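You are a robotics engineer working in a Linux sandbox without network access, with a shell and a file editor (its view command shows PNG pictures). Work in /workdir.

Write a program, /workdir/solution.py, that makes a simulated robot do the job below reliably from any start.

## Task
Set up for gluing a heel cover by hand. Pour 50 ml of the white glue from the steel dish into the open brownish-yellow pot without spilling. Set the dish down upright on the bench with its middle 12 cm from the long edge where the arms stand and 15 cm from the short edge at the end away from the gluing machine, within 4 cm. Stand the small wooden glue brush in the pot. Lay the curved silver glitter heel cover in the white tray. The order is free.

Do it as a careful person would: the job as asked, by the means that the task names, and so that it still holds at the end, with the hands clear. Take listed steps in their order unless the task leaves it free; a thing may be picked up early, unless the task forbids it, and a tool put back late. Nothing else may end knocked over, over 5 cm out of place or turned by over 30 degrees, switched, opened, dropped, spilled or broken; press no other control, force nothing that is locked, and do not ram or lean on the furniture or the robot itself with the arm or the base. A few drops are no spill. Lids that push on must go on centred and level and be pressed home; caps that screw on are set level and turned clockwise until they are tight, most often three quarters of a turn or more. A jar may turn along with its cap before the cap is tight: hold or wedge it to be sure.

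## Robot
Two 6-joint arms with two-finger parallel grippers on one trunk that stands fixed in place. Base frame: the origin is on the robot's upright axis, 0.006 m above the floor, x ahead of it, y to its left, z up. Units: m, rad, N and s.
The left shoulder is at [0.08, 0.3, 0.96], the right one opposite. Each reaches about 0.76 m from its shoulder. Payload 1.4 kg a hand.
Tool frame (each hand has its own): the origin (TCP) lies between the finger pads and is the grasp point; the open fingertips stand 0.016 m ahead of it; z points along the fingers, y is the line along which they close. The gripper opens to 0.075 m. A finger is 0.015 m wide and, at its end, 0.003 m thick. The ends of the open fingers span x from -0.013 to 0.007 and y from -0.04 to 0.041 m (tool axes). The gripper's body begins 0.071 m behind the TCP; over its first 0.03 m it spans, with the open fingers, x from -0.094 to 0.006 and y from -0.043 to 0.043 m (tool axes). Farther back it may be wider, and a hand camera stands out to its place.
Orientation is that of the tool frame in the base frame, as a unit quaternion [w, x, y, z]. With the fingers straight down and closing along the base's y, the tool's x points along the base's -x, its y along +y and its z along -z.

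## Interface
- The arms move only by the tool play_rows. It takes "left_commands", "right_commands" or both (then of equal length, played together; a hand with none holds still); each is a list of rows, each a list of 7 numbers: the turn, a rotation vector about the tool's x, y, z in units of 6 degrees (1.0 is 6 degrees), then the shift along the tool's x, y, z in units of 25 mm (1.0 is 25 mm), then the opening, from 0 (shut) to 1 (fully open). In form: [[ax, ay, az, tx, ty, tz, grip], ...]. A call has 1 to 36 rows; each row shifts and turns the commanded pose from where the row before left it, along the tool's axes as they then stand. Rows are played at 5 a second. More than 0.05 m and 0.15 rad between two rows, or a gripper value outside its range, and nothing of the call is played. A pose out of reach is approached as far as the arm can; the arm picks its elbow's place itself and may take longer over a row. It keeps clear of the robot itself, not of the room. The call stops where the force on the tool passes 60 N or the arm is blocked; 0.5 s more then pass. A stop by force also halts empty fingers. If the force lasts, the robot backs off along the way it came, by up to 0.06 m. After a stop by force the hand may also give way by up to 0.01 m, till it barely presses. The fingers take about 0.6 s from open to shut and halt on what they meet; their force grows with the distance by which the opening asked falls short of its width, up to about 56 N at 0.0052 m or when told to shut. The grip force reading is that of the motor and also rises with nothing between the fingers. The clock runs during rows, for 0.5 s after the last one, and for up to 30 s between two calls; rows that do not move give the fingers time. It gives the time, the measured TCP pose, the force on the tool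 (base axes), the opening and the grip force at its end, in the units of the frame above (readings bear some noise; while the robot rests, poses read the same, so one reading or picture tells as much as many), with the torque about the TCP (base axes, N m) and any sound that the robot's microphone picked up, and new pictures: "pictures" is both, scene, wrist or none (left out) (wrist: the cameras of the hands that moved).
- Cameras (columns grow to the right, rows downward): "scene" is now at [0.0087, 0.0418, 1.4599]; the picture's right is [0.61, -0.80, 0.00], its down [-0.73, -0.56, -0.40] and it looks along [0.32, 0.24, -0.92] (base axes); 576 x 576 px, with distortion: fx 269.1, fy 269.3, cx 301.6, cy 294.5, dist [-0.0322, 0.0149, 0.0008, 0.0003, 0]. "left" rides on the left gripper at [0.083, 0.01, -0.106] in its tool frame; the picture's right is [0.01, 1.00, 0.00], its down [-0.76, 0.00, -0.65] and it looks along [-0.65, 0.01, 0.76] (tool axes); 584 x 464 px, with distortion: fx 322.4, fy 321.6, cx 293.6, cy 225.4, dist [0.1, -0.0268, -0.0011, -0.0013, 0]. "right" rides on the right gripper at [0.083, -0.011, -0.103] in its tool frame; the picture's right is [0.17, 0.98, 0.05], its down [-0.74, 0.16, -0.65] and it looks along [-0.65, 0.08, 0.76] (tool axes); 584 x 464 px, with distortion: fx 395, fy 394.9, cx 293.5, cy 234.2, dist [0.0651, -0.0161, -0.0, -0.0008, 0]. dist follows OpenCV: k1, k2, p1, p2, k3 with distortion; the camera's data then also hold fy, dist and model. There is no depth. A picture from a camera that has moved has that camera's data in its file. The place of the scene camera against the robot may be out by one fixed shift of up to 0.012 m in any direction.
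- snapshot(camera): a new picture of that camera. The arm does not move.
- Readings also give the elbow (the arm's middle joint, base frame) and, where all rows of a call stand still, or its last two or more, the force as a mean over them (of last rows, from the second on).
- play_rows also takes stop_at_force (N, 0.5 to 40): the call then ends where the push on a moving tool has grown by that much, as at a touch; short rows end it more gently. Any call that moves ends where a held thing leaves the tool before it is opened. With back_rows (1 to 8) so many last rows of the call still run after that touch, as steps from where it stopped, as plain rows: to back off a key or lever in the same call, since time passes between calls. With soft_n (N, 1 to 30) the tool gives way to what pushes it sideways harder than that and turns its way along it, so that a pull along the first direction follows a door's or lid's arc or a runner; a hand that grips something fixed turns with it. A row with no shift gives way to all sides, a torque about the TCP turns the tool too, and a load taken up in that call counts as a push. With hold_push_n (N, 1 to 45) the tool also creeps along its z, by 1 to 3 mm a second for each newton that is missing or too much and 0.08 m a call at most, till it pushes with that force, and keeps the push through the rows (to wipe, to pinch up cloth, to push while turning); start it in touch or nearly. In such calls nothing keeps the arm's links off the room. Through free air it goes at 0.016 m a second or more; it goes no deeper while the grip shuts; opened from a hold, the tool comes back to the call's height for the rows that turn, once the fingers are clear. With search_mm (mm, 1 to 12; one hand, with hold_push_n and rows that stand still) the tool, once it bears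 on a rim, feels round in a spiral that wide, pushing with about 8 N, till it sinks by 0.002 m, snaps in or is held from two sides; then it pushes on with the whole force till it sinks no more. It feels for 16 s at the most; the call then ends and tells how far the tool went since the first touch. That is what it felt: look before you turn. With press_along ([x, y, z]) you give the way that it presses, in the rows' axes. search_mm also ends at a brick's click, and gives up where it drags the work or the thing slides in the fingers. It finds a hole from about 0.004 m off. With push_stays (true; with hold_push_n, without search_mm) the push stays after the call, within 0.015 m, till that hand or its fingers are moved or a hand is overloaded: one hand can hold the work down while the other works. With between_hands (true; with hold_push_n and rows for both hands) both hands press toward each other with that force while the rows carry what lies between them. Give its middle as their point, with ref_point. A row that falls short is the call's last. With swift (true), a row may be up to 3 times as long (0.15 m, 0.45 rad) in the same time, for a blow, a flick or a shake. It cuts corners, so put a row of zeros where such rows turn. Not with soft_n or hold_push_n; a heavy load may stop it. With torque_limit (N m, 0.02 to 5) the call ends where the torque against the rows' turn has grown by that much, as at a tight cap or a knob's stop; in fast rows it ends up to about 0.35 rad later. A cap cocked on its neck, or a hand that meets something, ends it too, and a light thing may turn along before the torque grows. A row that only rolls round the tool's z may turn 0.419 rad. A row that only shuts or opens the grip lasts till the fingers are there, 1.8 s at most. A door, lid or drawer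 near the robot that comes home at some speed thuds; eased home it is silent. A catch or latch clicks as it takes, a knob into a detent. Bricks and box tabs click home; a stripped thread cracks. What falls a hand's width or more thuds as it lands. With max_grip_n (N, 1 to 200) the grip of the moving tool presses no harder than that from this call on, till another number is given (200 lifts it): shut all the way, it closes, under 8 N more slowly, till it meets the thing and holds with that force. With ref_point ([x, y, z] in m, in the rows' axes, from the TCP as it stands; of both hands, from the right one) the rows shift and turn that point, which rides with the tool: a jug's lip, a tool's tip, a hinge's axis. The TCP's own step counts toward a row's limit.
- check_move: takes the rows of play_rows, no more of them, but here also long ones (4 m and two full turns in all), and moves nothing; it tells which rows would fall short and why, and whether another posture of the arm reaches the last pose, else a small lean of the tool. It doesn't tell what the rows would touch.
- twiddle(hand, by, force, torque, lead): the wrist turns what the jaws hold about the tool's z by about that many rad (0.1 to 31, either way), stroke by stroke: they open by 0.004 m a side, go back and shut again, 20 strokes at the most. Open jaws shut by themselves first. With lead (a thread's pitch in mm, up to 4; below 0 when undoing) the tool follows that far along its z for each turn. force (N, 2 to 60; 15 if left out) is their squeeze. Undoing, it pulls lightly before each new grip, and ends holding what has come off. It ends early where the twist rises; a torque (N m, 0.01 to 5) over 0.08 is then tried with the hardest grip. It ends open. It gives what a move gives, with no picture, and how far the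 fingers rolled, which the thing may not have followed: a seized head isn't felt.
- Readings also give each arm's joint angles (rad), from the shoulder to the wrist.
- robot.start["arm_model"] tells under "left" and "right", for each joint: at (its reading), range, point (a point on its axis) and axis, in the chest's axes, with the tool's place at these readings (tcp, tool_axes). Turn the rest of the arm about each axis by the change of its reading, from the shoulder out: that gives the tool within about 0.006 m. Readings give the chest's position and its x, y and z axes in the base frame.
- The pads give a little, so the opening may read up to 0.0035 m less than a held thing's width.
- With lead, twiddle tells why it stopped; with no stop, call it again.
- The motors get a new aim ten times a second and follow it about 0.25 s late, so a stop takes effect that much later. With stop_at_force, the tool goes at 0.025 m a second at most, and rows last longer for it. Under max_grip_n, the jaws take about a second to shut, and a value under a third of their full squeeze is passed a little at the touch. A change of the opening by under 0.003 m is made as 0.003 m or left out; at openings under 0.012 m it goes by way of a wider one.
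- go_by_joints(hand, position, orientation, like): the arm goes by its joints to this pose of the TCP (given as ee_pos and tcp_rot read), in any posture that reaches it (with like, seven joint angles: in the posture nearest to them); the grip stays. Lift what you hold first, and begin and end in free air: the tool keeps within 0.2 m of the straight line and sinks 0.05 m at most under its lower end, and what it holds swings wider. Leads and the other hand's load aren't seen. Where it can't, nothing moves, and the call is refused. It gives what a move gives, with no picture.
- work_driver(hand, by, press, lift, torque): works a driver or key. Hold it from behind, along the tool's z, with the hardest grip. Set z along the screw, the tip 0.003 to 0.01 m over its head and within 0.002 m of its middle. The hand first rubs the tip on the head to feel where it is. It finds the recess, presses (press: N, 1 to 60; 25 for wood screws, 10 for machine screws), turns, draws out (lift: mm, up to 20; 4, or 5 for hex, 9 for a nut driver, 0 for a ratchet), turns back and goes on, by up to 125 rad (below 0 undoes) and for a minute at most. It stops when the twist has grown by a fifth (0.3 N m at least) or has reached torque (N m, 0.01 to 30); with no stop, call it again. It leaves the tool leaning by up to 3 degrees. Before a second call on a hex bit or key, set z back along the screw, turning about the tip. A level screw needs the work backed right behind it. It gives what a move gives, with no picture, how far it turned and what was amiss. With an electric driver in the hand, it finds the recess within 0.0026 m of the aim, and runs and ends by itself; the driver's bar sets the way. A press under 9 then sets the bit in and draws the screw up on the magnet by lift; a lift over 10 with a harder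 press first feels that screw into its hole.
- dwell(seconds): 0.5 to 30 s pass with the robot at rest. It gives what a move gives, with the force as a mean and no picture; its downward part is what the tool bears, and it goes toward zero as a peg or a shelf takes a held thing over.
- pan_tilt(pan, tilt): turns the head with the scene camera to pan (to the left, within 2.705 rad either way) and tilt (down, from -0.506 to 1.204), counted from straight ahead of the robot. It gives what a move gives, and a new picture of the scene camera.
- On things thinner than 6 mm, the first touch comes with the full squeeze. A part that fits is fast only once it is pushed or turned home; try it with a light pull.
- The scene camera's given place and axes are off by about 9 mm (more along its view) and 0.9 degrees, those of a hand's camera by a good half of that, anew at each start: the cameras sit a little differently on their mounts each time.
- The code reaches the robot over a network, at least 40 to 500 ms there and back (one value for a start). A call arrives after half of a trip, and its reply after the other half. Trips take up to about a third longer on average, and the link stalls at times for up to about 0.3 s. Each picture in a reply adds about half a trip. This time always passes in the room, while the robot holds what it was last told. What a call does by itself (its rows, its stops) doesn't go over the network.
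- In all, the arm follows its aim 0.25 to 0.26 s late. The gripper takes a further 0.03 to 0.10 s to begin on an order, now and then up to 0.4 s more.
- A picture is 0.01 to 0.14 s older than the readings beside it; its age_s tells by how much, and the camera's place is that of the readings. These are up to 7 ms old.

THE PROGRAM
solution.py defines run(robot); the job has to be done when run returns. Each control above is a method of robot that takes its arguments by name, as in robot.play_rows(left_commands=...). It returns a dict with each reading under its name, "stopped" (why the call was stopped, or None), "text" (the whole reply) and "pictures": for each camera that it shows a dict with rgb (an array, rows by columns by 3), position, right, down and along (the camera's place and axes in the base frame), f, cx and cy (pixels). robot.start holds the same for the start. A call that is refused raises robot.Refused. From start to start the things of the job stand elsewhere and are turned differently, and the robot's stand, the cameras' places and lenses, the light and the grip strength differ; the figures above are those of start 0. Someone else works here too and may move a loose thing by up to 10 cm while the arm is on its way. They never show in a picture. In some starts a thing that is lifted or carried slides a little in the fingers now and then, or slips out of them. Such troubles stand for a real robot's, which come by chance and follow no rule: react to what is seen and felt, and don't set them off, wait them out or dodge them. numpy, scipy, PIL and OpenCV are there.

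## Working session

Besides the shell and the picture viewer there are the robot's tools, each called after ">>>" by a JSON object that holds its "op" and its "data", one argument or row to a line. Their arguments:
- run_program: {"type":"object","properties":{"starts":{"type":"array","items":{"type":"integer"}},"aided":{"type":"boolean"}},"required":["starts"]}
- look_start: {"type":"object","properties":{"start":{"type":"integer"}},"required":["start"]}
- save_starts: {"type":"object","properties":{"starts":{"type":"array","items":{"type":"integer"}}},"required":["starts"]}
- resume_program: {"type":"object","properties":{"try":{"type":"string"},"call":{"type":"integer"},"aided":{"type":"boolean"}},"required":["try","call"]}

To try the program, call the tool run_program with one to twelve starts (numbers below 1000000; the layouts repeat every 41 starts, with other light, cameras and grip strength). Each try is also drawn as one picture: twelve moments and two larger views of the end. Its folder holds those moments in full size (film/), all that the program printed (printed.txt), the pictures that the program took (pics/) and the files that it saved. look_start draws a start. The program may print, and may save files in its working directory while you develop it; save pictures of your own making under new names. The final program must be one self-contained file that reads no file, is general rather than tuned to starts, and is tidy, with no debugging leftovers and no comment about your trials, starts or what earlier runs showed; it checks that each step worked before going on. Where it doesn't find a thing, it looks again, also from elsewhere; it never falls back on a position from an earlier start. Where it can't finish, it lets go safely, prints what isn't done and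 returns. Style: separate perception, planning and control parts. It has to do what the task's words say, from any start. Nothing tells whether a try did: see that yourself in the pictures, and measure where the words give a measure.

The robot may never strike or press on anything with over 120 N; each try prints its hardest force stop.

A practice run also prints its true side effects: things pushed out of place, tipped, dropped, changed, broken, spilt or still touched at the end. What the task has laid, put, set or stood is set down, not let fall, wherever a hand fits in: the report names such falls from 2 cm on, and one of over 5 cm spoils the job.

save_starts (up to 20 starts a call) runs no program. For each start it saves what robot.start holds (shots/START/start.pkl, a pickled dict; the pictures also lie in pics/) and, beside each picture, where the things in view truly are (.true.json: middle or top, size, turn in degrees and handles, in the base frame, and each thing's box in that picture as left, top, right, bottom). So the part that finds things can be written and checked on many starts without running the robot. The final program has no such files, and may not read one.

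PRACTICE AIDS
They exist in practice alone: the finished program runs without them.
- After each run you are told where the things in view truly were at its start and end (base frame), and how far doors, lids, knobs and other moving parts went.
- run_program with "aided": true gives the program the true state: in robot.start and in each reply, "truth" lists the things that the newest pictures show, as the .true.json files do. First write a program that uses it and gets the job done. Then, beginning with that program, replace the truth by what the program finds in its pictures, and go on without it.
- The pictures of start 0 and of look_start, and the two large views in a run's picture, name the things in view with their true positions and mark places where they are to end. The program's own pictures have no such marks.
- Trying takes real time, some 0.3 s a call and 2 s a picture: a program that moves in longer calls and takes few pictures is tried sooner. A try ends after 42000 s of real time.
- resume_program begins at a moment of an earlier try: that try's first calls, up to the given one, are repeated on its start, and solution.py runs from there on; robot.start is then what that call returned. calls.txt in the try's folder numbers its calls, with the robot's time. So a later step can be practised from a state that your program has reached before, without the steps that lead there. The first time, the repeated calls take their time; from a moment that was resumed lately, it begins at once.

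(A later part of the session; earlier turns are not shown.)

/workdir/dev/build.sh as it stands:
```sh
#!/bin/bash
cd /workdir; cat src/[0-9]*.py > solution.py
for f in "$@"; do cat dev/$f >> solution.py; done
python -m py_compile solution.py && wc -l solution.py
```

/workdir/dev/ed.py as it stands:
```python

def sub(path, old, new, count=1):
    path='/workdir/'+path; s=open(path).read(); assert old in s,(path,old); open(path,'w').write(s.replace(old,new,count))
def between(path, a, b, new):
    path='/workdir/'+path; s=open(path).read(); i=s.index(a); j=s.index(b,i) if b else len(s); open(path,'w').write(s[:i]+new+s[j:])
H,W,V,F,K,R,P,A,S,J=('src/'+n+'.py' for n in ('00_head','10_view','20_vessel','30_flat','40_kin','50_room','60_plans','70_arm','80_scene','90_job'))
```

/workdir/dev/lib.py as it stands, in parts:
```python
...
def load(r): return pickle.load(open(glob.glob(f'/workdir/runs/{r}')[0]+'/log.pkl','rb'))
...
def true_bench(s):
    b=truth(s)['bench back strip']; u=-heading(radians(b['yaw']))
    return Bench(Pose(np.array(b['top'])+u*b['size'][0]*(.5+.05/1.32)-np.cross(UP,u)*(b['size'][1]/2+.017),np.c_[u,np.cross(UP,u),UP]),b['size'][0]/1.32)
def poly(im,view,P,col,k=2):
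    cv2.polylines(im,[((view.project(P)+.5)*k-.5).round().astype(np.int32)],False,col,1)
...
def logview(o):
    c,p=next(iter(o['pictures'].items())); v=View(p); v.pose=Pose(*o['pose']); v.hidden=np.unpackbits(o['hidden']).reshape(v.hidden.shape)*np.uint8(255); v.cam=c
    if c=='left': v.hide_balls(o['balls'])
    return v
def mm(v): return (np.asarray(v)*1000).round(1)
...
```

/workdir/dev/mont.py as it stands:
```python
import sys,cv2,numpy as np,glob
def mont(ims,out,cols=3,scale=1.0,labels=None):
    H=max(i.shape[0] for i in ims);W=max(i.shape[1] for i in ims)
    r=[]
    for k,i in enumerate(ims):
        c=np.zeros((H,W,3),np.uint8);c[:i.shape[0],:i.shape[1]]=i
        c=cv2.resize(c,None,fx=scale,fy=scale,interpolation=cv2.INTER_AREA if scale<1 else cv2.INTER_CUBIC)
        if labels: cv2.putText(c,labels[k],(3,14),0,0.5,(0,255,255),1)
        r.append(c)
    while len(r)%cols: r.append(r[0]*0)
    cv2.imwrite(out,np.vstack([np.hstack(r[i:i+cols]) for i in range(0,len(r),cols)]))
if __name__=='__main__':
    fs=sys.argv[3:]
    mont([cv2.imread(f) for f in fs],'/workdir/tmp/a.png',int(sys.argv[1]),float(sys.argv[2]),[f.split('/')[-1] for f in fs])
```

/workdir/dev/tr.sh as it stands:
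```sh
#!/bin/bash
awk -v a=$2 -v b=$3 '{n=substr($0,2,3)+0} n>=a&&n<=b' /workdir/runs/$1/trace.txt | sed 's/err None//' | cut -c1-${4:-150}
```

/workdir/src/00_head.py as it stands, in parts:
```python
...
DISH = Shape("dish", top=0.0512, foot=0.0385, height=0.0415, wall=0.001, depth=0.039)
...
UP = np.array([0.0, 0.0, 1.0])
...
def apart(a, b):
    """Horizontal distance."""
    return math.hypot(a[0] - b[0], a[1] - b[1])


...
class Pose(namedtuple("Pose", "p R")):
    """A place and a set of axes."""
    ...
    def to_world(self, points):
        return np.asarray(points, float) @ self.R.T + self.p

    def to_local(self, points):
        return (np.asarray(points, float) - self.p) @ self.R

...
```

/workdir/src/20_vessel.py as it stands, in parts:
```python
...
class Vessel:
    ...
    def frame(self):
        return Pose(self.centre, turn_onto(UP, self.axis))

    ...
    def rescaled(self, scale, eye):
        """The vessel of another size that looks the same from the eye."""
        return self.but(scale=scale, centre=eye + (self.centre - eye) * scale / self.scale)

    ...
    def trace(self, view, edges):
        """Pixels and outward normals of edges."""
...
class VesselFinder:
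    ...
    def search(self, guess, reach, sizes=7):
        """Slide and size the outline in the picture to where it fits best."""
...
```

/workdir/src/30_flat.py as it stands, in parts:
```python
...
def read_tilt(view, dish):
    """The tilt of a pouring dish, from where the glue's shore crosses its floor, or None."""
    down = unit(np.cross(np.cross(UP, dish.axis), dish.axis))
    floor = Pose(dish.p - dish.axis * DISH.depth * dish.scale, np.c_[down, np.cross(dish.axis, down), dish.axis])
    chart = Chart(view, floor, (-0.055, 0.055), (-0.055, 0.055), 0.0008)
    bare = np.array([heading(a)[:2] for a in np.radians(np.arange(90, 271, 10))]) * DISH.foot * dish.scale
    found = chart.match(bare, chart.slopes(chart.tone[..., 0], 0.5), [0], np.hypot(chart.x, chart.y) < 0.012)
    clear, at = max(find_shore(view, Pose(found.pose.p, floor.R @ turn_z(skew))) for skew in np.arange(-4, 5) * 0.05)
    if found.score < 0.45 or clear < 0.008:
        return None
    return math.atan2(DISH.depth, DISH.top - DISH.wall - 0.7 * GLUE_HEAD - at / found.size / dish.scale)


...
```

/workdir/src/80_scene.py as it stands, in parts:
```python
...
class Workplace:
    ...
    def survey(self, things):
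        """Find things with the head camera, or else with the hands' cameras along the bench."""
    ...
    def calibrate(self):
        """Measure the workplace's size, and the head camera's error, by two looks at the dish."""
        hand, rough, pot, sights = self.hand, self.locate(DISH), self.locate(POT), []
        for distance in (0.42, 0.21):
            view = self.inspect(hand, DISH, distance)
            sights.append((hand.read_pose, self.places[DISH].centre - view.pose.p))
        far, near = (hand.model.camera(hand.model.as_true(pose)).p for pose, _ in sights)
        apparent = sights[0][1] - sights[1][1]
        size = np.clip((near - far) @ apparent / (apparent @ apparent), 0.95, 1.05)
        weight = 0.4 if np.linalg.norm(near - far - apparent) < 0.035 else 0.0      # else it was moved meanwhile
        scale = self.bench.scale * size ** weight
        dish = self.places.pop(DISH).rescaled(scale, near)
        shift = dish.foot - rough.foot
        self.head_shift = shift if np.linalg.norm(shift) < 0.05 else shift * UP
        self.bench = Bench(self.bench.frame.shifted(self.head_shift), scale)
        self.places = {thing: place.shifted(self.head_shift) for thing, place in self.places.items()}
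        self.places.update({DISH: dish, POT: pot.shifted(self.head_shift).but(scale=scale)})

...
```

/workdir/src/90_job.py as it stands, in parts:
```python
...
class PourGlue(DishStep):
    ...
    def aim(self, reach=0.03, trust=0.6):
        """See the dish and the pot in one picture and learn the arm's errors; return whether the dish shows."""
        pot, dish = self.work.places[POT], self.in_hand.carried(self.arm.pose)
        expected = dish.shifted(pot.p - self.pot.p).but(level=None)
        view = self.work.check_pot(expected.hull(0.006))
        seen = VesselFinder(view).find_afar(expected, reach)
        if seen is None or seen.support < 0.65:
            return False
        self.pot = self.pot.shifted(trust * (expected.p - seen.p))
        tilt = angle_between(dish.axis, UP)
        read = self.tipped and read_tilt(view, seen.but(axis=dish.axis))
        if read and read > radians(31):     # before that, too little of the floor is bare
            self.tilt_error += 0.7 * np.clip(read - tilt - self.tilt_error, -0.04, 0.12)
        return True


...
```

```bash
cd /workdir/dev && python - <<'E'
from ed import *
sub(F,"clear < 0.008","clear < 0.012")
sub(J,'''            self.tilt_error += 0.7 * np.clip(read - tilt - self.tilt_error, -0.04, 0.12)
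''','''            error = max(read - tilt, -0.018)        # the dish can sag in the fingers, but hardly rise
            self.tilt_error += 0.7 * np.clip(error - self.tilt_error, -0.04, 0.12)
''')
E
cd ..; dev/tr.sh 022_start1 0 400 | cut -c1-190 | grep -vE 'note (tray|heel)' | sed -n 1,140p
```

```text
[  0    0.0] ===== finding the bench, the dish and the pot
[  3    7.4] note dish [ 0.567 -0.214  0.758] d 0.9 sup 0.97 lev 22.4 ml 82.6 shore 0.54  
[  3    7.4] note pot [ 0.515 -0.072  0.78 ] d 0.81 sup 1.00  
[  3    7.4] note brush [ 0.445 -0.146  0.743] d 0.85 yaw -92  1.02/0.82 0.99/0.66  
[  5   16.1] not seen dish
[  7   19.0] not seen dish
[  9   27.0] note dish [ 0.567 -0.214  0.758] d 0.9 sup 0.97 lev 22.5 ml 82.0 shore 0.54  
[ 11   32.9] note dish [ 0.568 -0.274  0.791] d 0.4 sup 0.68 lev 17.8 ml 109.6 shore 0.44  [7.6 5.6]
[ 13   36.5] note dish [ 0.549 -0.252  0.745] d 0.25 sup 1.00 lev 22.8 ml 80.4 shore 1.00  [-0.   3.8]
[ 13   36.5] scale 0.9836 true {} head [-17.6 -37.8 -13.4] cam [[-2.1, -1.7, -0.4], [-2.1, -1.7, -0.4], [-2.1, -1.7, -0.4], [-2.3, -1.6, 0.5]] goal [ 
[ 13   36.5] ===== laying the heel cover in the tray
[ 13   36.5] plan_cover (0.0, 0, False) 0.0s
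[ 13   36.5] plan_cover (0.0, 0, False) 0.0s
[ 15   41.3] cover share 0.03
[ 17   45.1] plan_cover (0.05, 0, False) 0.0s
[ 30   66.2] touch_down True right lag [0.8 1.1 5.9] z 18.1 Fz 1.8 M 0.02 g 60.1 0.0
[ 30   66.2] landed [ 0.   0.  -1.1] [[-2.1, -1.7, -0.4], [-2.1, -1.7, -0.4], [-2.1, -1.7, -0.4], [-2.3, -1.6, 0.5], [-2.1, -1.7, 0.1]]
[ 35   73.2] press_evenly None right lag [ 5.2  1.8 29.3] z 14.4 Fz 12.7 M 0.0 g 60.1 0.1
[ 42   87.5] set_grip None right lag [13.6  6.3 28.6] z 13.7 Fz 10.7 M 0.12 g 2.3 22.9
[ 56  111.4] touch_down True right lag [0.8 0.8 5.4] z 26.4 Fz 0.8 M -0.02 g 2.3 22.9
[ 61  117.7] set_grip None right lag [0.3 0.2 0.5] z 27.5 Fz 0.7 M -0.03 g 64.4 0.0
[ 64  122.8] cover share 0.41
[ 64  122.8] ===== pouring 50 ml of glue into the pot
[ 66  127.0] note dish [ 0.548 -0.252  0.745] d 0.21 sup 0.98 lev 22.6 ml 81.5 shore 0.87  [-0.3  3. ]
[ 68  130.3] note pot [ 0.507 -0.108  0.768] d 0.24 sup 0.91  [-0.3  4.6]
[ 71  140.4] note pot [ 0.509 -0.102  0.774] d 0.43 sup 1.00  [-0.2 -1.5]
[ 71  140.4] watch offset [-2.3 -5.4 -5.3] cam []
[ 71  140.4] plan_dish (1.3, 26, False) 1.9s
[ 75  149.0] note dish [ 0.555 -0.25   0.739] d 0.2 sup 0.92 lev 22.1 ml 84.2 shore 0.50  [0.6 3.4]
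[ 77  151.6] note dish [ 0.555 -0.25   0.739] d 0.19 sup 0.91 lev 22.1 ml 84.2 shore 0.49  [0.6 3.4]
[ 80  155.3] note dish [ 0.555 -0.25   0.738] d 0.17 sup 0.88 lev 22.1 ml 84.2 shore 0.40  [0.6 3.5]
[ 86  164.4] set_grip None right lag [1.  0.6 0.6] z 31.9 Fz 0.8 M 0.02 g 4.0 57.0
[ 89  168.1] hold 17.8 axis [1.3 0.5] g 4.0 trim [13.8  0.1 14.1] lag [-0.3  0.7 -2.9]
[ 91  172.3] !! play Trouble the right arm stopped: stopped in row 5 (right hand): the held thing left the tool; the commanded pose is now the measure
[ 91  172.3] RECOVER Trouble('the right arm stopped: stopped in row 5 (right hand): the held thing left the tool; the commanded pose is now the measur
[ 92  173.6] ===== pouring 50 ml of glue into the pot
[ 95  182.6] note dish [ 0.539 -0.255  0.746] d 0.2 sup 0.93 lev 22.6 ml 81.6 shore 0.88  [-0.3  3.3]
[ 97  186.1] note pot [ 0.505 -0.107  0.768] d 0.23 sup 0.88  [-0.2  5. ]
[100  196.1] note pot [ 0.507 -0.108  0.769] d 0.44 sup 1.00  [-0.1 -1.7]
[100  196.1] watch offset [-3.9 -4.6 -5.5] cam []
[100  196.1] plan_dish (1.2, 20, False) 1.9s
[104  204.8] note dish [ 0.546 -0.255  0.739] d 0.2 sup 0.95 lev 22.2 ml 84.0 shore 0.55  [0.2 3.8]
[106  207.3] note dish [ 0.547 -0.256  0.739] d 0.19 sup 0.92 lev 22.1 ml 84.2 shore 0.47  [0.4 3.7]
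[109  211.4] note dish [ 0.547 -0.256  0.739] d 0.17 sup 0.87 lev 22.1 ml 84.2 shore 0.39  [0.4 3.7]
[116  222.4] set_grip None right lag [ 3.1 -0.6  0.1] z 31.2 Fz 1.0 M 0.0 g 4.6 56.9
[120  227.3] hold 20.4 axis [ 2.3 -0.5] g 4.6 trim [15.5  0.6 17.7] lag [-1.3 -0.7 -0.2]
[122  231.5] !! play Trouble the right arm stopped: stopped in row 5 (right hand): the held thing left the tool; the commanded pose is now the measure
[122  231.5] RECOVER Trouble('the right arm stopped: stopped in row 5 (right hand): the held thing left the tool; the commanded pose is now the measur
[123  232.8] ===== pouring 50 ml of glue into the pot
[126  242.3] note dish [ 0.533 -0.259  0.745] d 0.2 sup 0.91 lev 22.5 ml 82.0 shore 0.86  [-0.4  3.2]
[128  245.8] note pot [ 0.506 -0.108  0.769] d 0.23 sup 0.88  [-0.3  4.9]
[131  255.9] note pot [ 0.506 -0.107  0.768] d 0.44 sup 1.00  [-0.1 -1.6]
[131  255.9] watch offset [-3.4 -5.4 -5. ] cam []
[131  255.9] plan_dish (1.2, 20, False) 2.2s
[135  264.8] note dish [ 0.539 -0.26   0.739] d 0.2 sup 0.93 lev 22.1 ml 84.2 shore 0.55  [0.2 3.7]
[137  267.4] note dish [ 0.539 -0.261  0.739] d 0.19 sup 0.92 lev 22.1 ml 84.3 shore 0.47  [0.4 3.7]
[140  271.6] note dish [ 0.539 -0.261  0.739] d 0.17 sup 0.89 lev 22.1 ml 84.4 shore 0.39  [0.4 3.6]
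[147  282.3] set_grip None right lag [ 2.8 -0.3  0. ] z 31.2 Fz -0.1 M -0.01 g 4.3 57.4
[150  285.7] hold 19.1 axis [1.8 0.1] g 4.3 trim [13.9 -0.4 13.3] lag [-2.1 -0.5 -3.9]
[152  289.4] hold 19.1 axis [3.6 0.3] g 4.3 trim [13.9 -0.4 13.3] lag [ 1.9 -0.5 -4. ]
[157  299.5] hold 19.1 axis [2.7 1.5] g 4.3 trim [ 6.8  6.9 20.2] lag [-0.   0.4  0.4]
[161  306.5] aim off [ 1.8  5.7 -8.3] tilt [19.2 17.9  0.   0. ] lag [-0.4  1.3  0.9] sup 0.99
[164  310.8] aim off [ 1.3  6.9 -7.3] tilt [19.2 18.5  0.   0. ] lag [-0.7  0.1  1.1] sup 1.00
[166  318.3] aim off [ 1.9  5.3 -9.5] tilt [34.2 32.2  0.   0. ] lag [ -2.8   0.1 -14.1] sup 0.95
[168  323.1] aim off [  2.8   3.5 -12.3] tilt [39.8 38.1  0.   0. ] lag [ -1.4  -0.1 -12.4] sup 0.93
[170  327.2] aim off [  3.3   2.7 -13.6] tilt [43.5 41.8  0.   0. ] lag [  0.6   2.3 -11. ] sup 0.97
[172  331.0] aim off [  3.6   2.2 -14.2] tilt [45.6 44.   0.   0. ] lag [  1.    2.2 -10.5] sup 0.98
[174  336.7] aim off [  3.7   2.2 -14.8] tilt [47.1 45.6  0.   0. ] lag [  0.7   2.6 -10. ] sup 0.96
[174  336.7] poured 50.0
[178  350.3] hold 19.1 axis [1.1 0.4] g 2.6 trim [7.  4.  3.9] lag [3.2 7.1 2.7]
[186  363.5] touch_down True right lag [0.3 1.1 5. ] z 37.5 Fz 1.4 M -0.12 g 2.6 53.5
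[190  368.5] set_grip None right lag [0.7 0.2 4.7] z 37.2 Fz 0.3 M -0.05 g 28.4 0.1
[195  381.7] note dish [ 0.643 -0.307  0.739] d 0.21 sup 0.95 lev 32.7 ml 29.2 shore 0.90  [-0.6  2.6]
[195  381.7] poured stock 51.4
[195  381.7] ===== setting the dish down by the bench's corner
[197  384.6] note dish [ 0.645 -0.307  0.739] d 0.21 sup 0.94 lev 32.7 ml 28.9 shore 0.84  [-0.5  2.4]
[197  384.6] ===== standing the brush in the pot
[199  388.6] note pot [ 0.508 -0.109  0.769] d 0.23 sup 0.84  [0.2 4.7]
[201  392.2] note brush [ 0.432 -0.179  0.729] d 0.25 yaw -94  1.01/0.79 1.01/0.79  
[201  392.2] plan_brush (1.23, 0, True) 1.7s
[205  402.4] note brush [ 0.431 -0.181  0.729] d 0.18 yaw -92  0.98/0.69 0.98/0.69  
[210  410.8] touch_down True right lag [3.4 2.  6.3] z 16.3 Fz 2.3 M -0.02 g 26.7 0.0
[210  410.8] landed [ 0.   0.  -1.4] [[-2.1, -1.7, -0.4], [-2.1, -1.7, -0.4], [-2.1, -1.7, -0.4], [-2.3, -1.6, 0.5], [-2.1, -1.7, 0.1]]
[213  414.6] set_grip None right lag [2.3 1.5 4.1] z 13.7 Fz 1.9 M 0.03 g 6.6 57.5
[221  429.1] touch_down True right lag [1.  1.7 5.3] z 19.4 Fz 2.5 M -0.02 g 6.6 57.0
[224  433.0] set_grip None right lag [1.1 0.8 4.3] z 18.4 Fz 2.0 M 0.1 g 25.7 0.2
[227  437.2] note brush [ 0.463 -0.192  0.729] d 0.25 yaw -7  1.01/0.81 1.01/0.81  
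[227  437.2] plan_brush (0.18, 46, False) 0.6s
[231  445.7] note brush [ 0.443 -0.194  0.729] d 0.16 yaw -6  0.93/0.76 0.93/0.76  
[235  450.9] note brush [ 0.442 -0.194  0.729] d 0.18 yaw -5  0.93/0.73 0.93/0.73  
[241  461.4] touch_down True right lag [-0.1  0.2  4.1] z 5.4 Fz 7.6 M -0.19 g 26.4 0.0
[244  464.3] note brush [ 0.465 -0.196  0.729] d 0.2 yaw -6  1.01/0.70 1.01/0.70  
[248  469.4] note brush [ 0.465 -0.195  0.729] d 0.18 yaw -6  1.01/0.73 1.01/0.73  
[255  480.8] touch_down True right lag [-0.2 -0.1  4.2] z 14.9 Fz 6.6 M -0.09 g 26.4 0.1
[255  480.8] landed [0. 0. 8.] [[-2.1, -1.7, -0.4], [-2.1, -1.7, -0.4], [-2.1, -1.7, -0.4], [-2.3, -1.6, 0.5], [-2.1, -1.7, 0.1]]
[258  484.6] set_grip None right lag [0.9 1.2 4.3] z 15.0 Fz 2.4 M 0.05 g 6.3 56.9
[260  488.4] !! play Trouble the right arm stopped: stopped in row 6 (right hand): the held thing left the tool; the commanded pose is now the measure
[260  488.4] RECOVER Trouble('the right arm stopped: stopped in row 6 (right hand): the held thing left the tool; the commanded pose is now the measur
[261  490.1] ===== standing the brush in the pot
[263  493.4] note pot [ 0.508 -0.109  0.779] d 0.23 sup 0.84  [0.1 4.8]
[265  500.1] note brush [ 0.434 -0.197  0.729] d 0.85 yaw -6  1.01/0.73 0.99/0.67  
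[267  504.4] note brush [ 0.441 -0.189  0.729] d 0.26 yaw -9  1.04/0.80 1.04/0.80  
[267  504.4] plan_brush (0.18, 46, False) 0.6s
[271  511.4] note brush [ 0.436 -0.193  0.729] d 0.17 yaw -8  0.97/0.74 0.97/0.74  
[274  515.1] note brush [ 0.442 -0.194  0.729] d 0.18 yaw -7  1.01/0.69 1.01/0.69  
[277  518.8] note brush [ 0.441 -0.193  0.729] d 0.18 yaw -7  1.01/0.71 1.01/0.71  
[285  531.5] touch_down True right lag [ 0.1 -0.1  4.2] z 14.9 Fz 5.5 M -0.16 g 25.4 0.1
[285  531.5] landed [0. 0. 8.] [[-2.1, -1.7, -0.4], [-2.1, -1.7, -0.4], [-2.1, -1.7, -0.4], [-2.3, -1.6, 0.5], [-2.1, -1.7, 0.1]]
[288  535.2] set_grip None right lag [1.  0.3 4.2] z 14.9 Fz 2.3 M 0.04 g 6.3 57.4
[291  541.4] note pot [ 0.515 -0.107  0.779] d 0.28 sup 0.85  [1.3 6.9]
[292  543.8] over pot [-22.    0.   36.9]
[300  555.9] touch_down False right lag [1.1 1.3 1.2] z 110.3 Fz 1.2 M 0.06 g 6.3 57.1
[304  561.2] set_grip None right lag [1.  1.5 1.2] z 110.3 Fz 1.3 M 0.0 g 25.7 0.1
[307  569.2] note pot [ 0.51  -0.109  0.777] d 0.24 sup 0.83  [-0.1  4.6]
[307  569.2] changed 0.592
```

```bash
cd /workdir && ls runs/022_start1 && head -c 1500 runs/022_start1/printed.txt; cat dev/trace.py dev/show.py dev/shim.py; grep -h "scale " runs/02[02]*/trace.txt | sed -E 's/cam .*goal/goal/' 
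```

```text
calls.txt
film
film.png
log.pkl
pics
printed.txt
solution.py
trace.txt
[ 13   36.5] scale 0.9836 true {} head [-17.6 -37.8 -13.4] cam [[-2.1, -1.7, -0.4], [-2.1, -1.7, -0.4], [-2.1, -1.7, -0.4], [-2.3, -1.6, 0.5]] goal [ 0.63   -0.3076  0.7243]
Done: laying the heel cover in the tray.
[ 91  172.3] RECOVER Trouble('the right arm stopped: stopped in row 5 (right hand): the held thing left the tool; the commanded pose is now the measured one')
[122  231.5] RECOVER Trouble('the right arm stopped: stopped in row 5 (right hand): the held thing left the tool; the commanded pose is now the measured one')
[174  336.7] poured 50.0
[195  381.7] poured stock 51.4
Done: pouring 50 ml of glue into the pot.
Done: setting the dish down by the bench's corner.
[260  488.4] RECOVER Trouble('the right arm stopped: stopped in row 6 (right hand): the held thing left the tool; the commanded pose is now the measured one')
Done: standing the brush in the pot.
wall 1836 clock 575.1 calls 309

# ---- dev trace ----
def mm(v): return (np.asarray(v) * 1000).round(1)
TRUE = {'dish': 'steel glue dish', 'pot': 'yellow glue pot', 'heel cover': 'long glitter heel cover', 'brush': 'glue brush', 'tray': 'white work tray'}
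G = {}
OUT = __import__('io').StringIO()
def say(*a):
    for f in [OUT] + [None] * (a[0] in ('RECOVER', 'poured', 'dumped', 'scale')): print(f"[{len(G['r'].log)-1:3d} {G['r'].last['clock']:6.1f}]", *a, file=f)
def hook(cls, name, after=None, before=None):
    f = getattr(cls, name) if isinstance(cls, type) else globals()[name]
    def g(*a, **k):
        if before: before(*a, **k)
        t = time.process_time()
        try: o = f(*a, **k)
        except Trouble as e:
            if not getattr(e, 'said', 0): e.said = 1; say('!!', name, type(e).__name__, e)
            raise
        G['dt'] = time.process_time() - t
        if after:
            try: after(o, *a, **k)
            except Exception as e: print('hook', name, repr(e))
        return o
    if isinstance(cls, type): setattr(cls, name, g)
    else: globals()[name] = g
def vs(v): return f"sup {getattr(v,'support',0):.2f}" + (f" lev {v.level*1000:.1f} ml {v.content():.1f} shore {getattr(v,'shore',0):.2f}" if v.level else '')
def a_note(o, w, view, thing, place):
    p = w.places[thing]; t = G['r'].T.get(TRUE[thing.name]); c = p.p - UP * (p.height / 2 if isinstance(p, Vessel) else .015 if thing is TRAY else 0)
    say('note', thing.name, c.round(3), 'd', round(np.linalg.norm(view.pose.p - p.p), 2), vs(p) if isinstance(p, Vessel) else f"yaw {np.degrees(bearing(p.R[:,0])):.0f} {G.get('flat')}", 'err', t and mm(c - t['centre']), G.pop('droop', ''))
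def a_flat(o, *a, **k): G['flat'] = G.get('flat', '')[-10:] + f' {o.size:.2f}/{o.score:.2f}'
def st(tag):
    def f(o, h, *a, **k): say(tag, o, h.side, 'lag', mm(h.pose.p - h.goal.p), 'z', mm(h.pose.p[2] - G['w'].bench.z), 'Fz', h.reading('ft_force')[2], 'M', round(h.pose.R[:, 0] @ h.reading('moment'), 2), 'g', mm(h.opening), h.reading('finger_force'))
    return f
def plain(x): return dict(x.__dict__, shape=x.shape.name) if isinstance(x, Vessel) else tuple(x) if x is not None else None
def a_view(v, *a, **k):
    w = G['w']; s = G.get('step')
    G['r'].log[-1][1].update(pose=tuple(v.pose), hidden=np.packbits(v.hidden > 0), bench=w.bench and (tuple(w.bench.frame), w.bench.scale), places={t.name: plain(p) for t, p in w.places.items()},
        tools={h.side: tuple(h.pose) for h in (w.hand, w.other)}, balls=w.hand.balls, in_hand=plain(getattr(s, 'in_hand', None)), T=dict(G['r'].T))
def b_do(s): G['step'] = s; G['r'].tag = type(s).__name__; say('=====', s.words)
hook(Workplace, '__init__', before=lambda w, r: G.update(w=w)); hook(Workplace, 'note', a_note); hook(Chart, 'match', a_flat); hook(None, 'find_creased', lambda o, *a: say('creased', o and o.p))
hook(Workplace, 'calibrate', lambda o, w: say('scale', round(w.bench.scale, 4), 'true', G['r'].T and round(G['r'].T['bench back strip']['size'][0] / 1.32, 4), 'head', mm(w.head_shift), 'cam', mm(w.hand.camera_shifts).tolist(), 'goal', w.bench.goal))
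hook(Workplace, 'sight', lambda o, w, arm, t: o or say('not seen', t.name))
hook(Workplace, 'watch_pot', lambda o, w: say('watch offset', mm(w.other.model.offset), 'cam', mm(w.other.camera_shifts).tolist()))
hook(Workplace, 'home_in'); hook(Workplace, 'check_pot'); hook(Arm, 'play'); hook(Arm, 'follow')
hook(ArmModel, 'learn_upright', lambda o, m, *a: G.update(droop=np.degrees(m.droop[:2]).round(1)))
hook(VesselFinder, 'support', lambda o, *a: o < .8 and say('pot support', round(o, 2)))
hook(StandBrush, 'bring_over_pot', lambda o, s: say('over pot', mm(s.in_hand.p)))
hook(Workplace, 'land_at', lambda o, w, a, *x: say('landed', mm(a.model.offset), mm(a.camera_shifts).tolist()))
hook(PourGlue, 'take_stock', lambda o, s: s.poured and say('poured', 'stock', round(s.poured, 1)))
hook(Arm, 'look', a_view); hook(Workplace, 'head_view', a_view)
for n in ('touch_down', 'press_evenly', 'set_grip'): hook(Arm, n, st(n))
hook(DishStep, 'measure_hold', lambda o, s, *a: say('hold', mm(hold_depth(s.in_hand)), 'axis', np.degrees(s.arm.pose.R @ s.in_hand.axis)[:2].round(1), 'g', mm(s.arm.opening), 'trim', mm(s.arm.trim), 'lag', mm(s.arm.pose.p - s.arm.goal.p)))
for n in ('plan_cover', 'plan_brush', 'plan_dish'): hook(None, n, lambda o, *a, n=n: say(n, o and (round(float(o[0]), 2), round(np.degrees(angle_between(o[1].R[:, 2], -UP))), bool(getattr(o, 'stopover', 0))), f"{G['dt']:.1f}s"))
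def subclasses(c): return [x for s in c.__subclasses__() for x in [s] + subclasses(s)]
for c in subclasses(Step):
    if 'do' in c.__dict__: hook(c, 'do', before=b_do)
def a_rec(s):
    e = __import__('sys').exc_info()[1]; say('RECOVER', repr(e))
    if not isinstance(e, Trouble): traceback.print_exc(file=__import__('sys').stdout)
hook(Step, 'recover', before=a_rec)
hook(None, 'cover_share', lambda o, *a: say('cover share', round(o, 2)))
hook(PourGlue, 'aim', lambda o, s, **k: say('aim off', mm(s.pot.p - s.work.places[POT].p), 'tilt', np.degrees([s.tilt, angle_between(s.arm.pose.R @ s.in_hand.axis, UP), G.pop('read', 0) or 0, s.tilt_error]).round(1), 'lag', mm(s.arm.pose.p - s.arm.goal.p), G.get('best')))
hook(None, 'read_tilt', lambda o, *a: G.update(read=o)); hook(VesselFinder, "find_afar", lambda o, *a: G.update(best=o and vs(o)))
hook(None, 'changed_share', lambda o, *a: say('changed', round(o, 3)))
hook(PourGlue, 'meter', lambda o, s, *a: say('poured', round(s.poured, 1)))
job = run
def extra(w): pass
def run(robot):
    r = G['r'] = Proxy(robot)
    try: job(r); r.tag = 'extra'; extra(G['w'])
    except Exception: traceback.print_exc(file=__import__('sys').stdout)
    finally: r.save(); open('trace.txt', 'w').write(OUT.getvalue())
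import sys,pickle,re
from mont import mont
L=pickle.load(open(sys.argv[1]+'/log.pkl','rb'))
ims=[];lab=[]
for i,(t,o) in enumerate(L):
    for c,p in (o.get('pictures') or {}).items():
        s=f'{i}:{t}:{c}'
        if re.search(sys.argv[2],s): ims.append(p['rgb'][...,::-1]);lab.append(s)
print(lab)
mont(ims,sys.argv[5] if len(sys.argv)>5 else '/workdir/tmp/a.png',int(sys.argv[3]),float(sys.argv[4]),lab)

# ---- dev shim ----
import pickle, time, traceback
np.set_printoptions(precision=4, suppress=True, linewidth=170)
class Proxy:
    def __init__(s, robot):
        s._r = robot; s.start = robot.start; s.Refused = robot.Refused; s.log = [('start', dict(robot.start))]; s.T = {}; s.tag = ''
        s.last = dict(robot.start); s.note(robot.start); s.t0 = time.time(); s.extra = {}
    def note(s, o):
        for x in o.get('truth') or []: s.T[x['name']] = x
    def __getattr__(s, name):
        f = getattr(s._r, name)
        def g(**k):
            t = time.time(); o = f(**k); d = dict(o); s.note(o)
            if 'left_ee_pos' in o: s.last = {a: b for a, b in o.items() if a not in ('pictures', 'truth', 'text')}
            d.update(last=s.last, args=k, control=name, wall=(t - s.t0, time.time() - t),
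                     stack='/'.join(f.name for f in traceback.extract_stack()[-7:-1]))
            for a, b in s.extra.items(): d[a] = b()
            s.log.append((s.tag, d)); return o
        return g
    def save(s): pickle.dump(s.log, open('log.pkl', 'wb')); print('wall', round(time.time() - s.t0), 'clock', s.last['clock'], 'calls', len(s.log))
[  7   22.6] scale 1.0027 true {} head [  5.7 -15.7 -12.8] goal [ 0.6659 -0.3757  0.7383]
[  7   18.1] scale 1.0042 true {} head [-16.4 -13.7   2.9] goal [ 0.3554 -0.4129  0.7484]
[  7   18.0] scale 1.0341 true {} head [ 1.9 -8.1 -8.5] goal [ 0.7613 -0.2653  0.7701]
[  7   18.1] scale 0.9779 true {} head [17.3 -3.9 -7. ] goal [ 0.3918 -0.3723  0.7165]
[  7   17.4] scale 1.0118 true {} head [-23.1  12.5   0.5] goal [ 0.673  -0.2522  0.7593]
[  7   16.1] scale 1.0218 true {} head [1.6 6.7 1.6] goal [ 0.6696 -0.4128  0.7642]
[  7   17.2] scale 1.033 true {} head [ 7.2  4.8 -5.9] goal [ 0.7939 -0.267   0.7601]
[  7   23.3] scale 0.9868 true {} head [20.   3.5 -5.1] goal [ 0.7434 -0.2268  0.7323]
[ 13   36.5] scale 0.9836 true {} head [-17.6 -37.8 -13.4] goal [ 0.63   -0.3076  0.7243]
[  7   23.4] scale 1.0252 true {} head [ -2.6  -4.4 -23.9] goal [ 0.7049 -0.2567  0.7393]
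[  7   25.5] scale 1.0334 true {} head [ 0.4  4.6 -8. ] goal [ 0.717  -0.2567  0.7521]
[  7   17.9] scale 0.9873 true {} head [  5.1 -15.7  -2.1] goal [ 0.5761 -0.3875  0.7411]
[  7   22.0] scale 0.9994 true {} head [-3.2  4.1 -4. ] goal [ 0.6411 -0.3473  0.7535]
[  7   17.0] scale 1.0222 true {} head [-12.    6.7   7.2] goal [ 0.7608 -0.2671  0.7724]
[  7   18.8] scale 0.9984 true {} head [ -4.4  -3.9 -33.5] goal [ 0.3904 -0.3759  0.7127]
[  7   22.7] scale 1.0293 true {} head [-9.2  3.5 -7.4] goal [ 0.7888 -0.2661  0.7607]
```

```bash
cd /workdir/dev && cat > t_goal.py <<'E'
from lib import *
import re
ims=[];lab=[]
for r in sorted(glob.glob('/workdir/runs/02[02]*')):
    s=int(r.split('start')[1]); T=open(r+'/trace.txt').read()
    g=np.array(re.search(r'goal \[(.*?)\]',T)[1].split(),float); b=true_bench(s)
    last=[l for l in T.split('\n') if 'note dish' in l][-1]; i=int(last[1:4]); d=np.array(re.search(r'dish \[(.*?)\]',last)[1].split(),float)
    print(r[-12:],'goal err',mm(g-b.goal),'dish est - goal',mm(d-g)[:2], 'in bench',mm(b.frame.to_local(g)))
    L=load(r.split('/')[-1]); o=L[i][1]; v=logview(o); im=v.rgb[...,::-1].copy(); fr=Pose(*o['bench'][0])
    poly(im,v,fr.to_world(np.vstack([np.linspace([-.4,0,0],[0,0,0],20),np.linspace([0,0,0],[0,.3,0],20)])),(0,255,0),1); ims.append(im); lab.append(str(s))
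    pickle.dump({k:o[k] for k in ('pictures','pose','hidden','balls','places','bench')},open(f'/workdir/tmp/end_{s}.pkl','wb'))
mont(ims,'/workdir/tmp/a.png',4,0.75,lab)
E
OMP_NUM_THREADS=1 python t_goal.py
```

```text
/020_start21 goal err [-2.9  9.5 -5.7] dish est - goal [9.1 3.7] in bench [-159.   124.2   -5.7]
/020_start22 goal err [ 5.5 10.  -1.6] dish est - goal [5.6 2.9] in bench [-159.5  126.4   -1.6]
/020_start23 goal err [ 1.4 -2.3 -1.9] dish est - goal [-20.3  11.3] in bench [-147.4  119.1   -1.9]
/020_start28 goal err [ 0.5  7.7 -1.5] dish est - goal [8.2 9.3] in bench [-157.6  121.5   -1.5]
/020_start30 goal err [6.4 2.5 1.3] dish est - goal [-6.  12.2] in bench [-146.7  126.     1.3]
/020_start36 goal err [11.6  6.4  1.2] dish est - goal [-1.6 12.8] in bench [-147.9  133.1    1.2]
/020_start37 goal err [ 6.3 -2.8 -7.9] dish est - goal [-19.9   6. ] in bench [-143.3  121.7   -7.9]
s/020_start5 goal err [-7.1  6.4  3.3] dish est - goal [5.6 7.8] in bench [-159.6  120.5    3.3]
s/022_start1 goal err [-3.  -4.9 -2.7] dish est - goal [15.   0.6] in bench [-148.3  114.5   -2.7]
/022_start14 goal err [  7.   -1.5 -11.7] dish est - goal [-16.9   4.7] in bench [-143.6  123.1  -11.7]
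/022_start26 goal err [13.8  3.1 -2.9] dish est - goal [-4.   4.7] in bench [-142.2  131.8   -2.9]
/022_start32 goal err [-19.1   0.5   6.1] dish est - goal [3.9 6.5] in bench [-162.4  105.5    6.1]
/022_start35 goal err [ 3.  -7.6  4.5] dish est - goal [-2.1  6.3] in bench [-142.5  117.     4.5]
/022_start64 goal err [ 0.9 -4.1  0.4] dish est - goal [-6.8  9.1] in bench [-146.6  117.4    0.4]
/022_start69 goal err [-0.9  4.1 -5.3] dish est - goal [3.6 6.9] in bench [-154.2  119.7   -5.3]
/022_start78 goal err [ 1.2 -1.9 -7.3] dish est - goal [-25.8   9.1] in bench [-147.9  119.2   -7.3]
```

View /workdir/tmp/a.png

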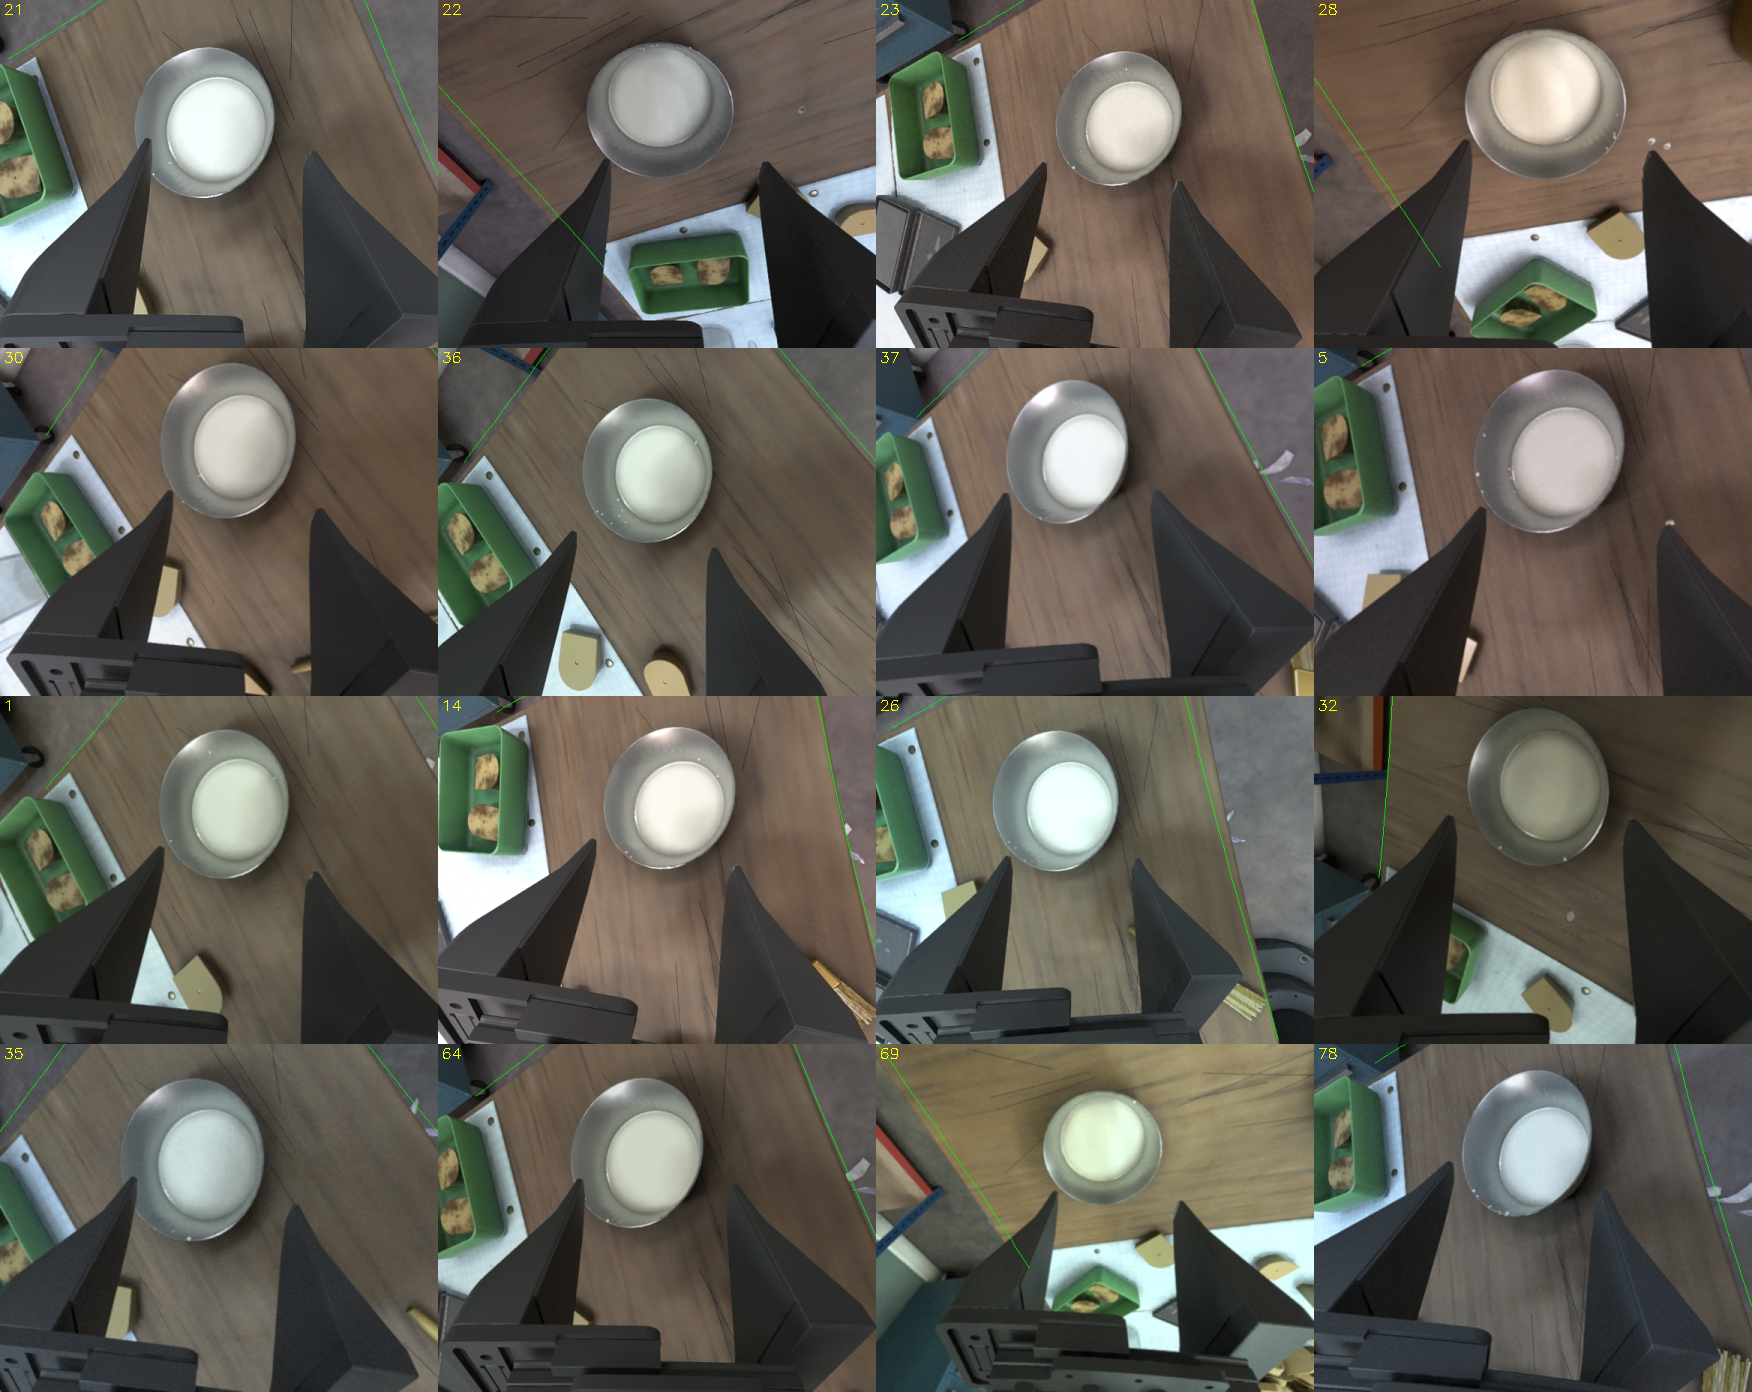

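```bash
cd /workdir/dev && python - <<'E'
from ed import *
sub(S,'''        dish = self.places.pop(DISH).rescaled(scale, near)
        shift = dish.foot - rough.foot
        self.head_shift = shift if np.linalg.norm(shift) < 0.05 else shift * UP
''','''        dish = self.places[DISH].rescaled(scale, near)
        if apart(dish.p, rough.p) > 0.03:       # it may have been moved since the head saw it
            self.survey([DISH])
            rough = min(rough, self.places[DISH], key=lambda seen: apart(seen.p, dish.p))
        shift = dish.foot - rough.foot
        self.head_shift = shift if apart(dish.p, rough.p) < 0.06 else shift * UP
''')
E
cd .. && dev/build.sh shim.py trace.py
```

```text
2405 solution.py
```

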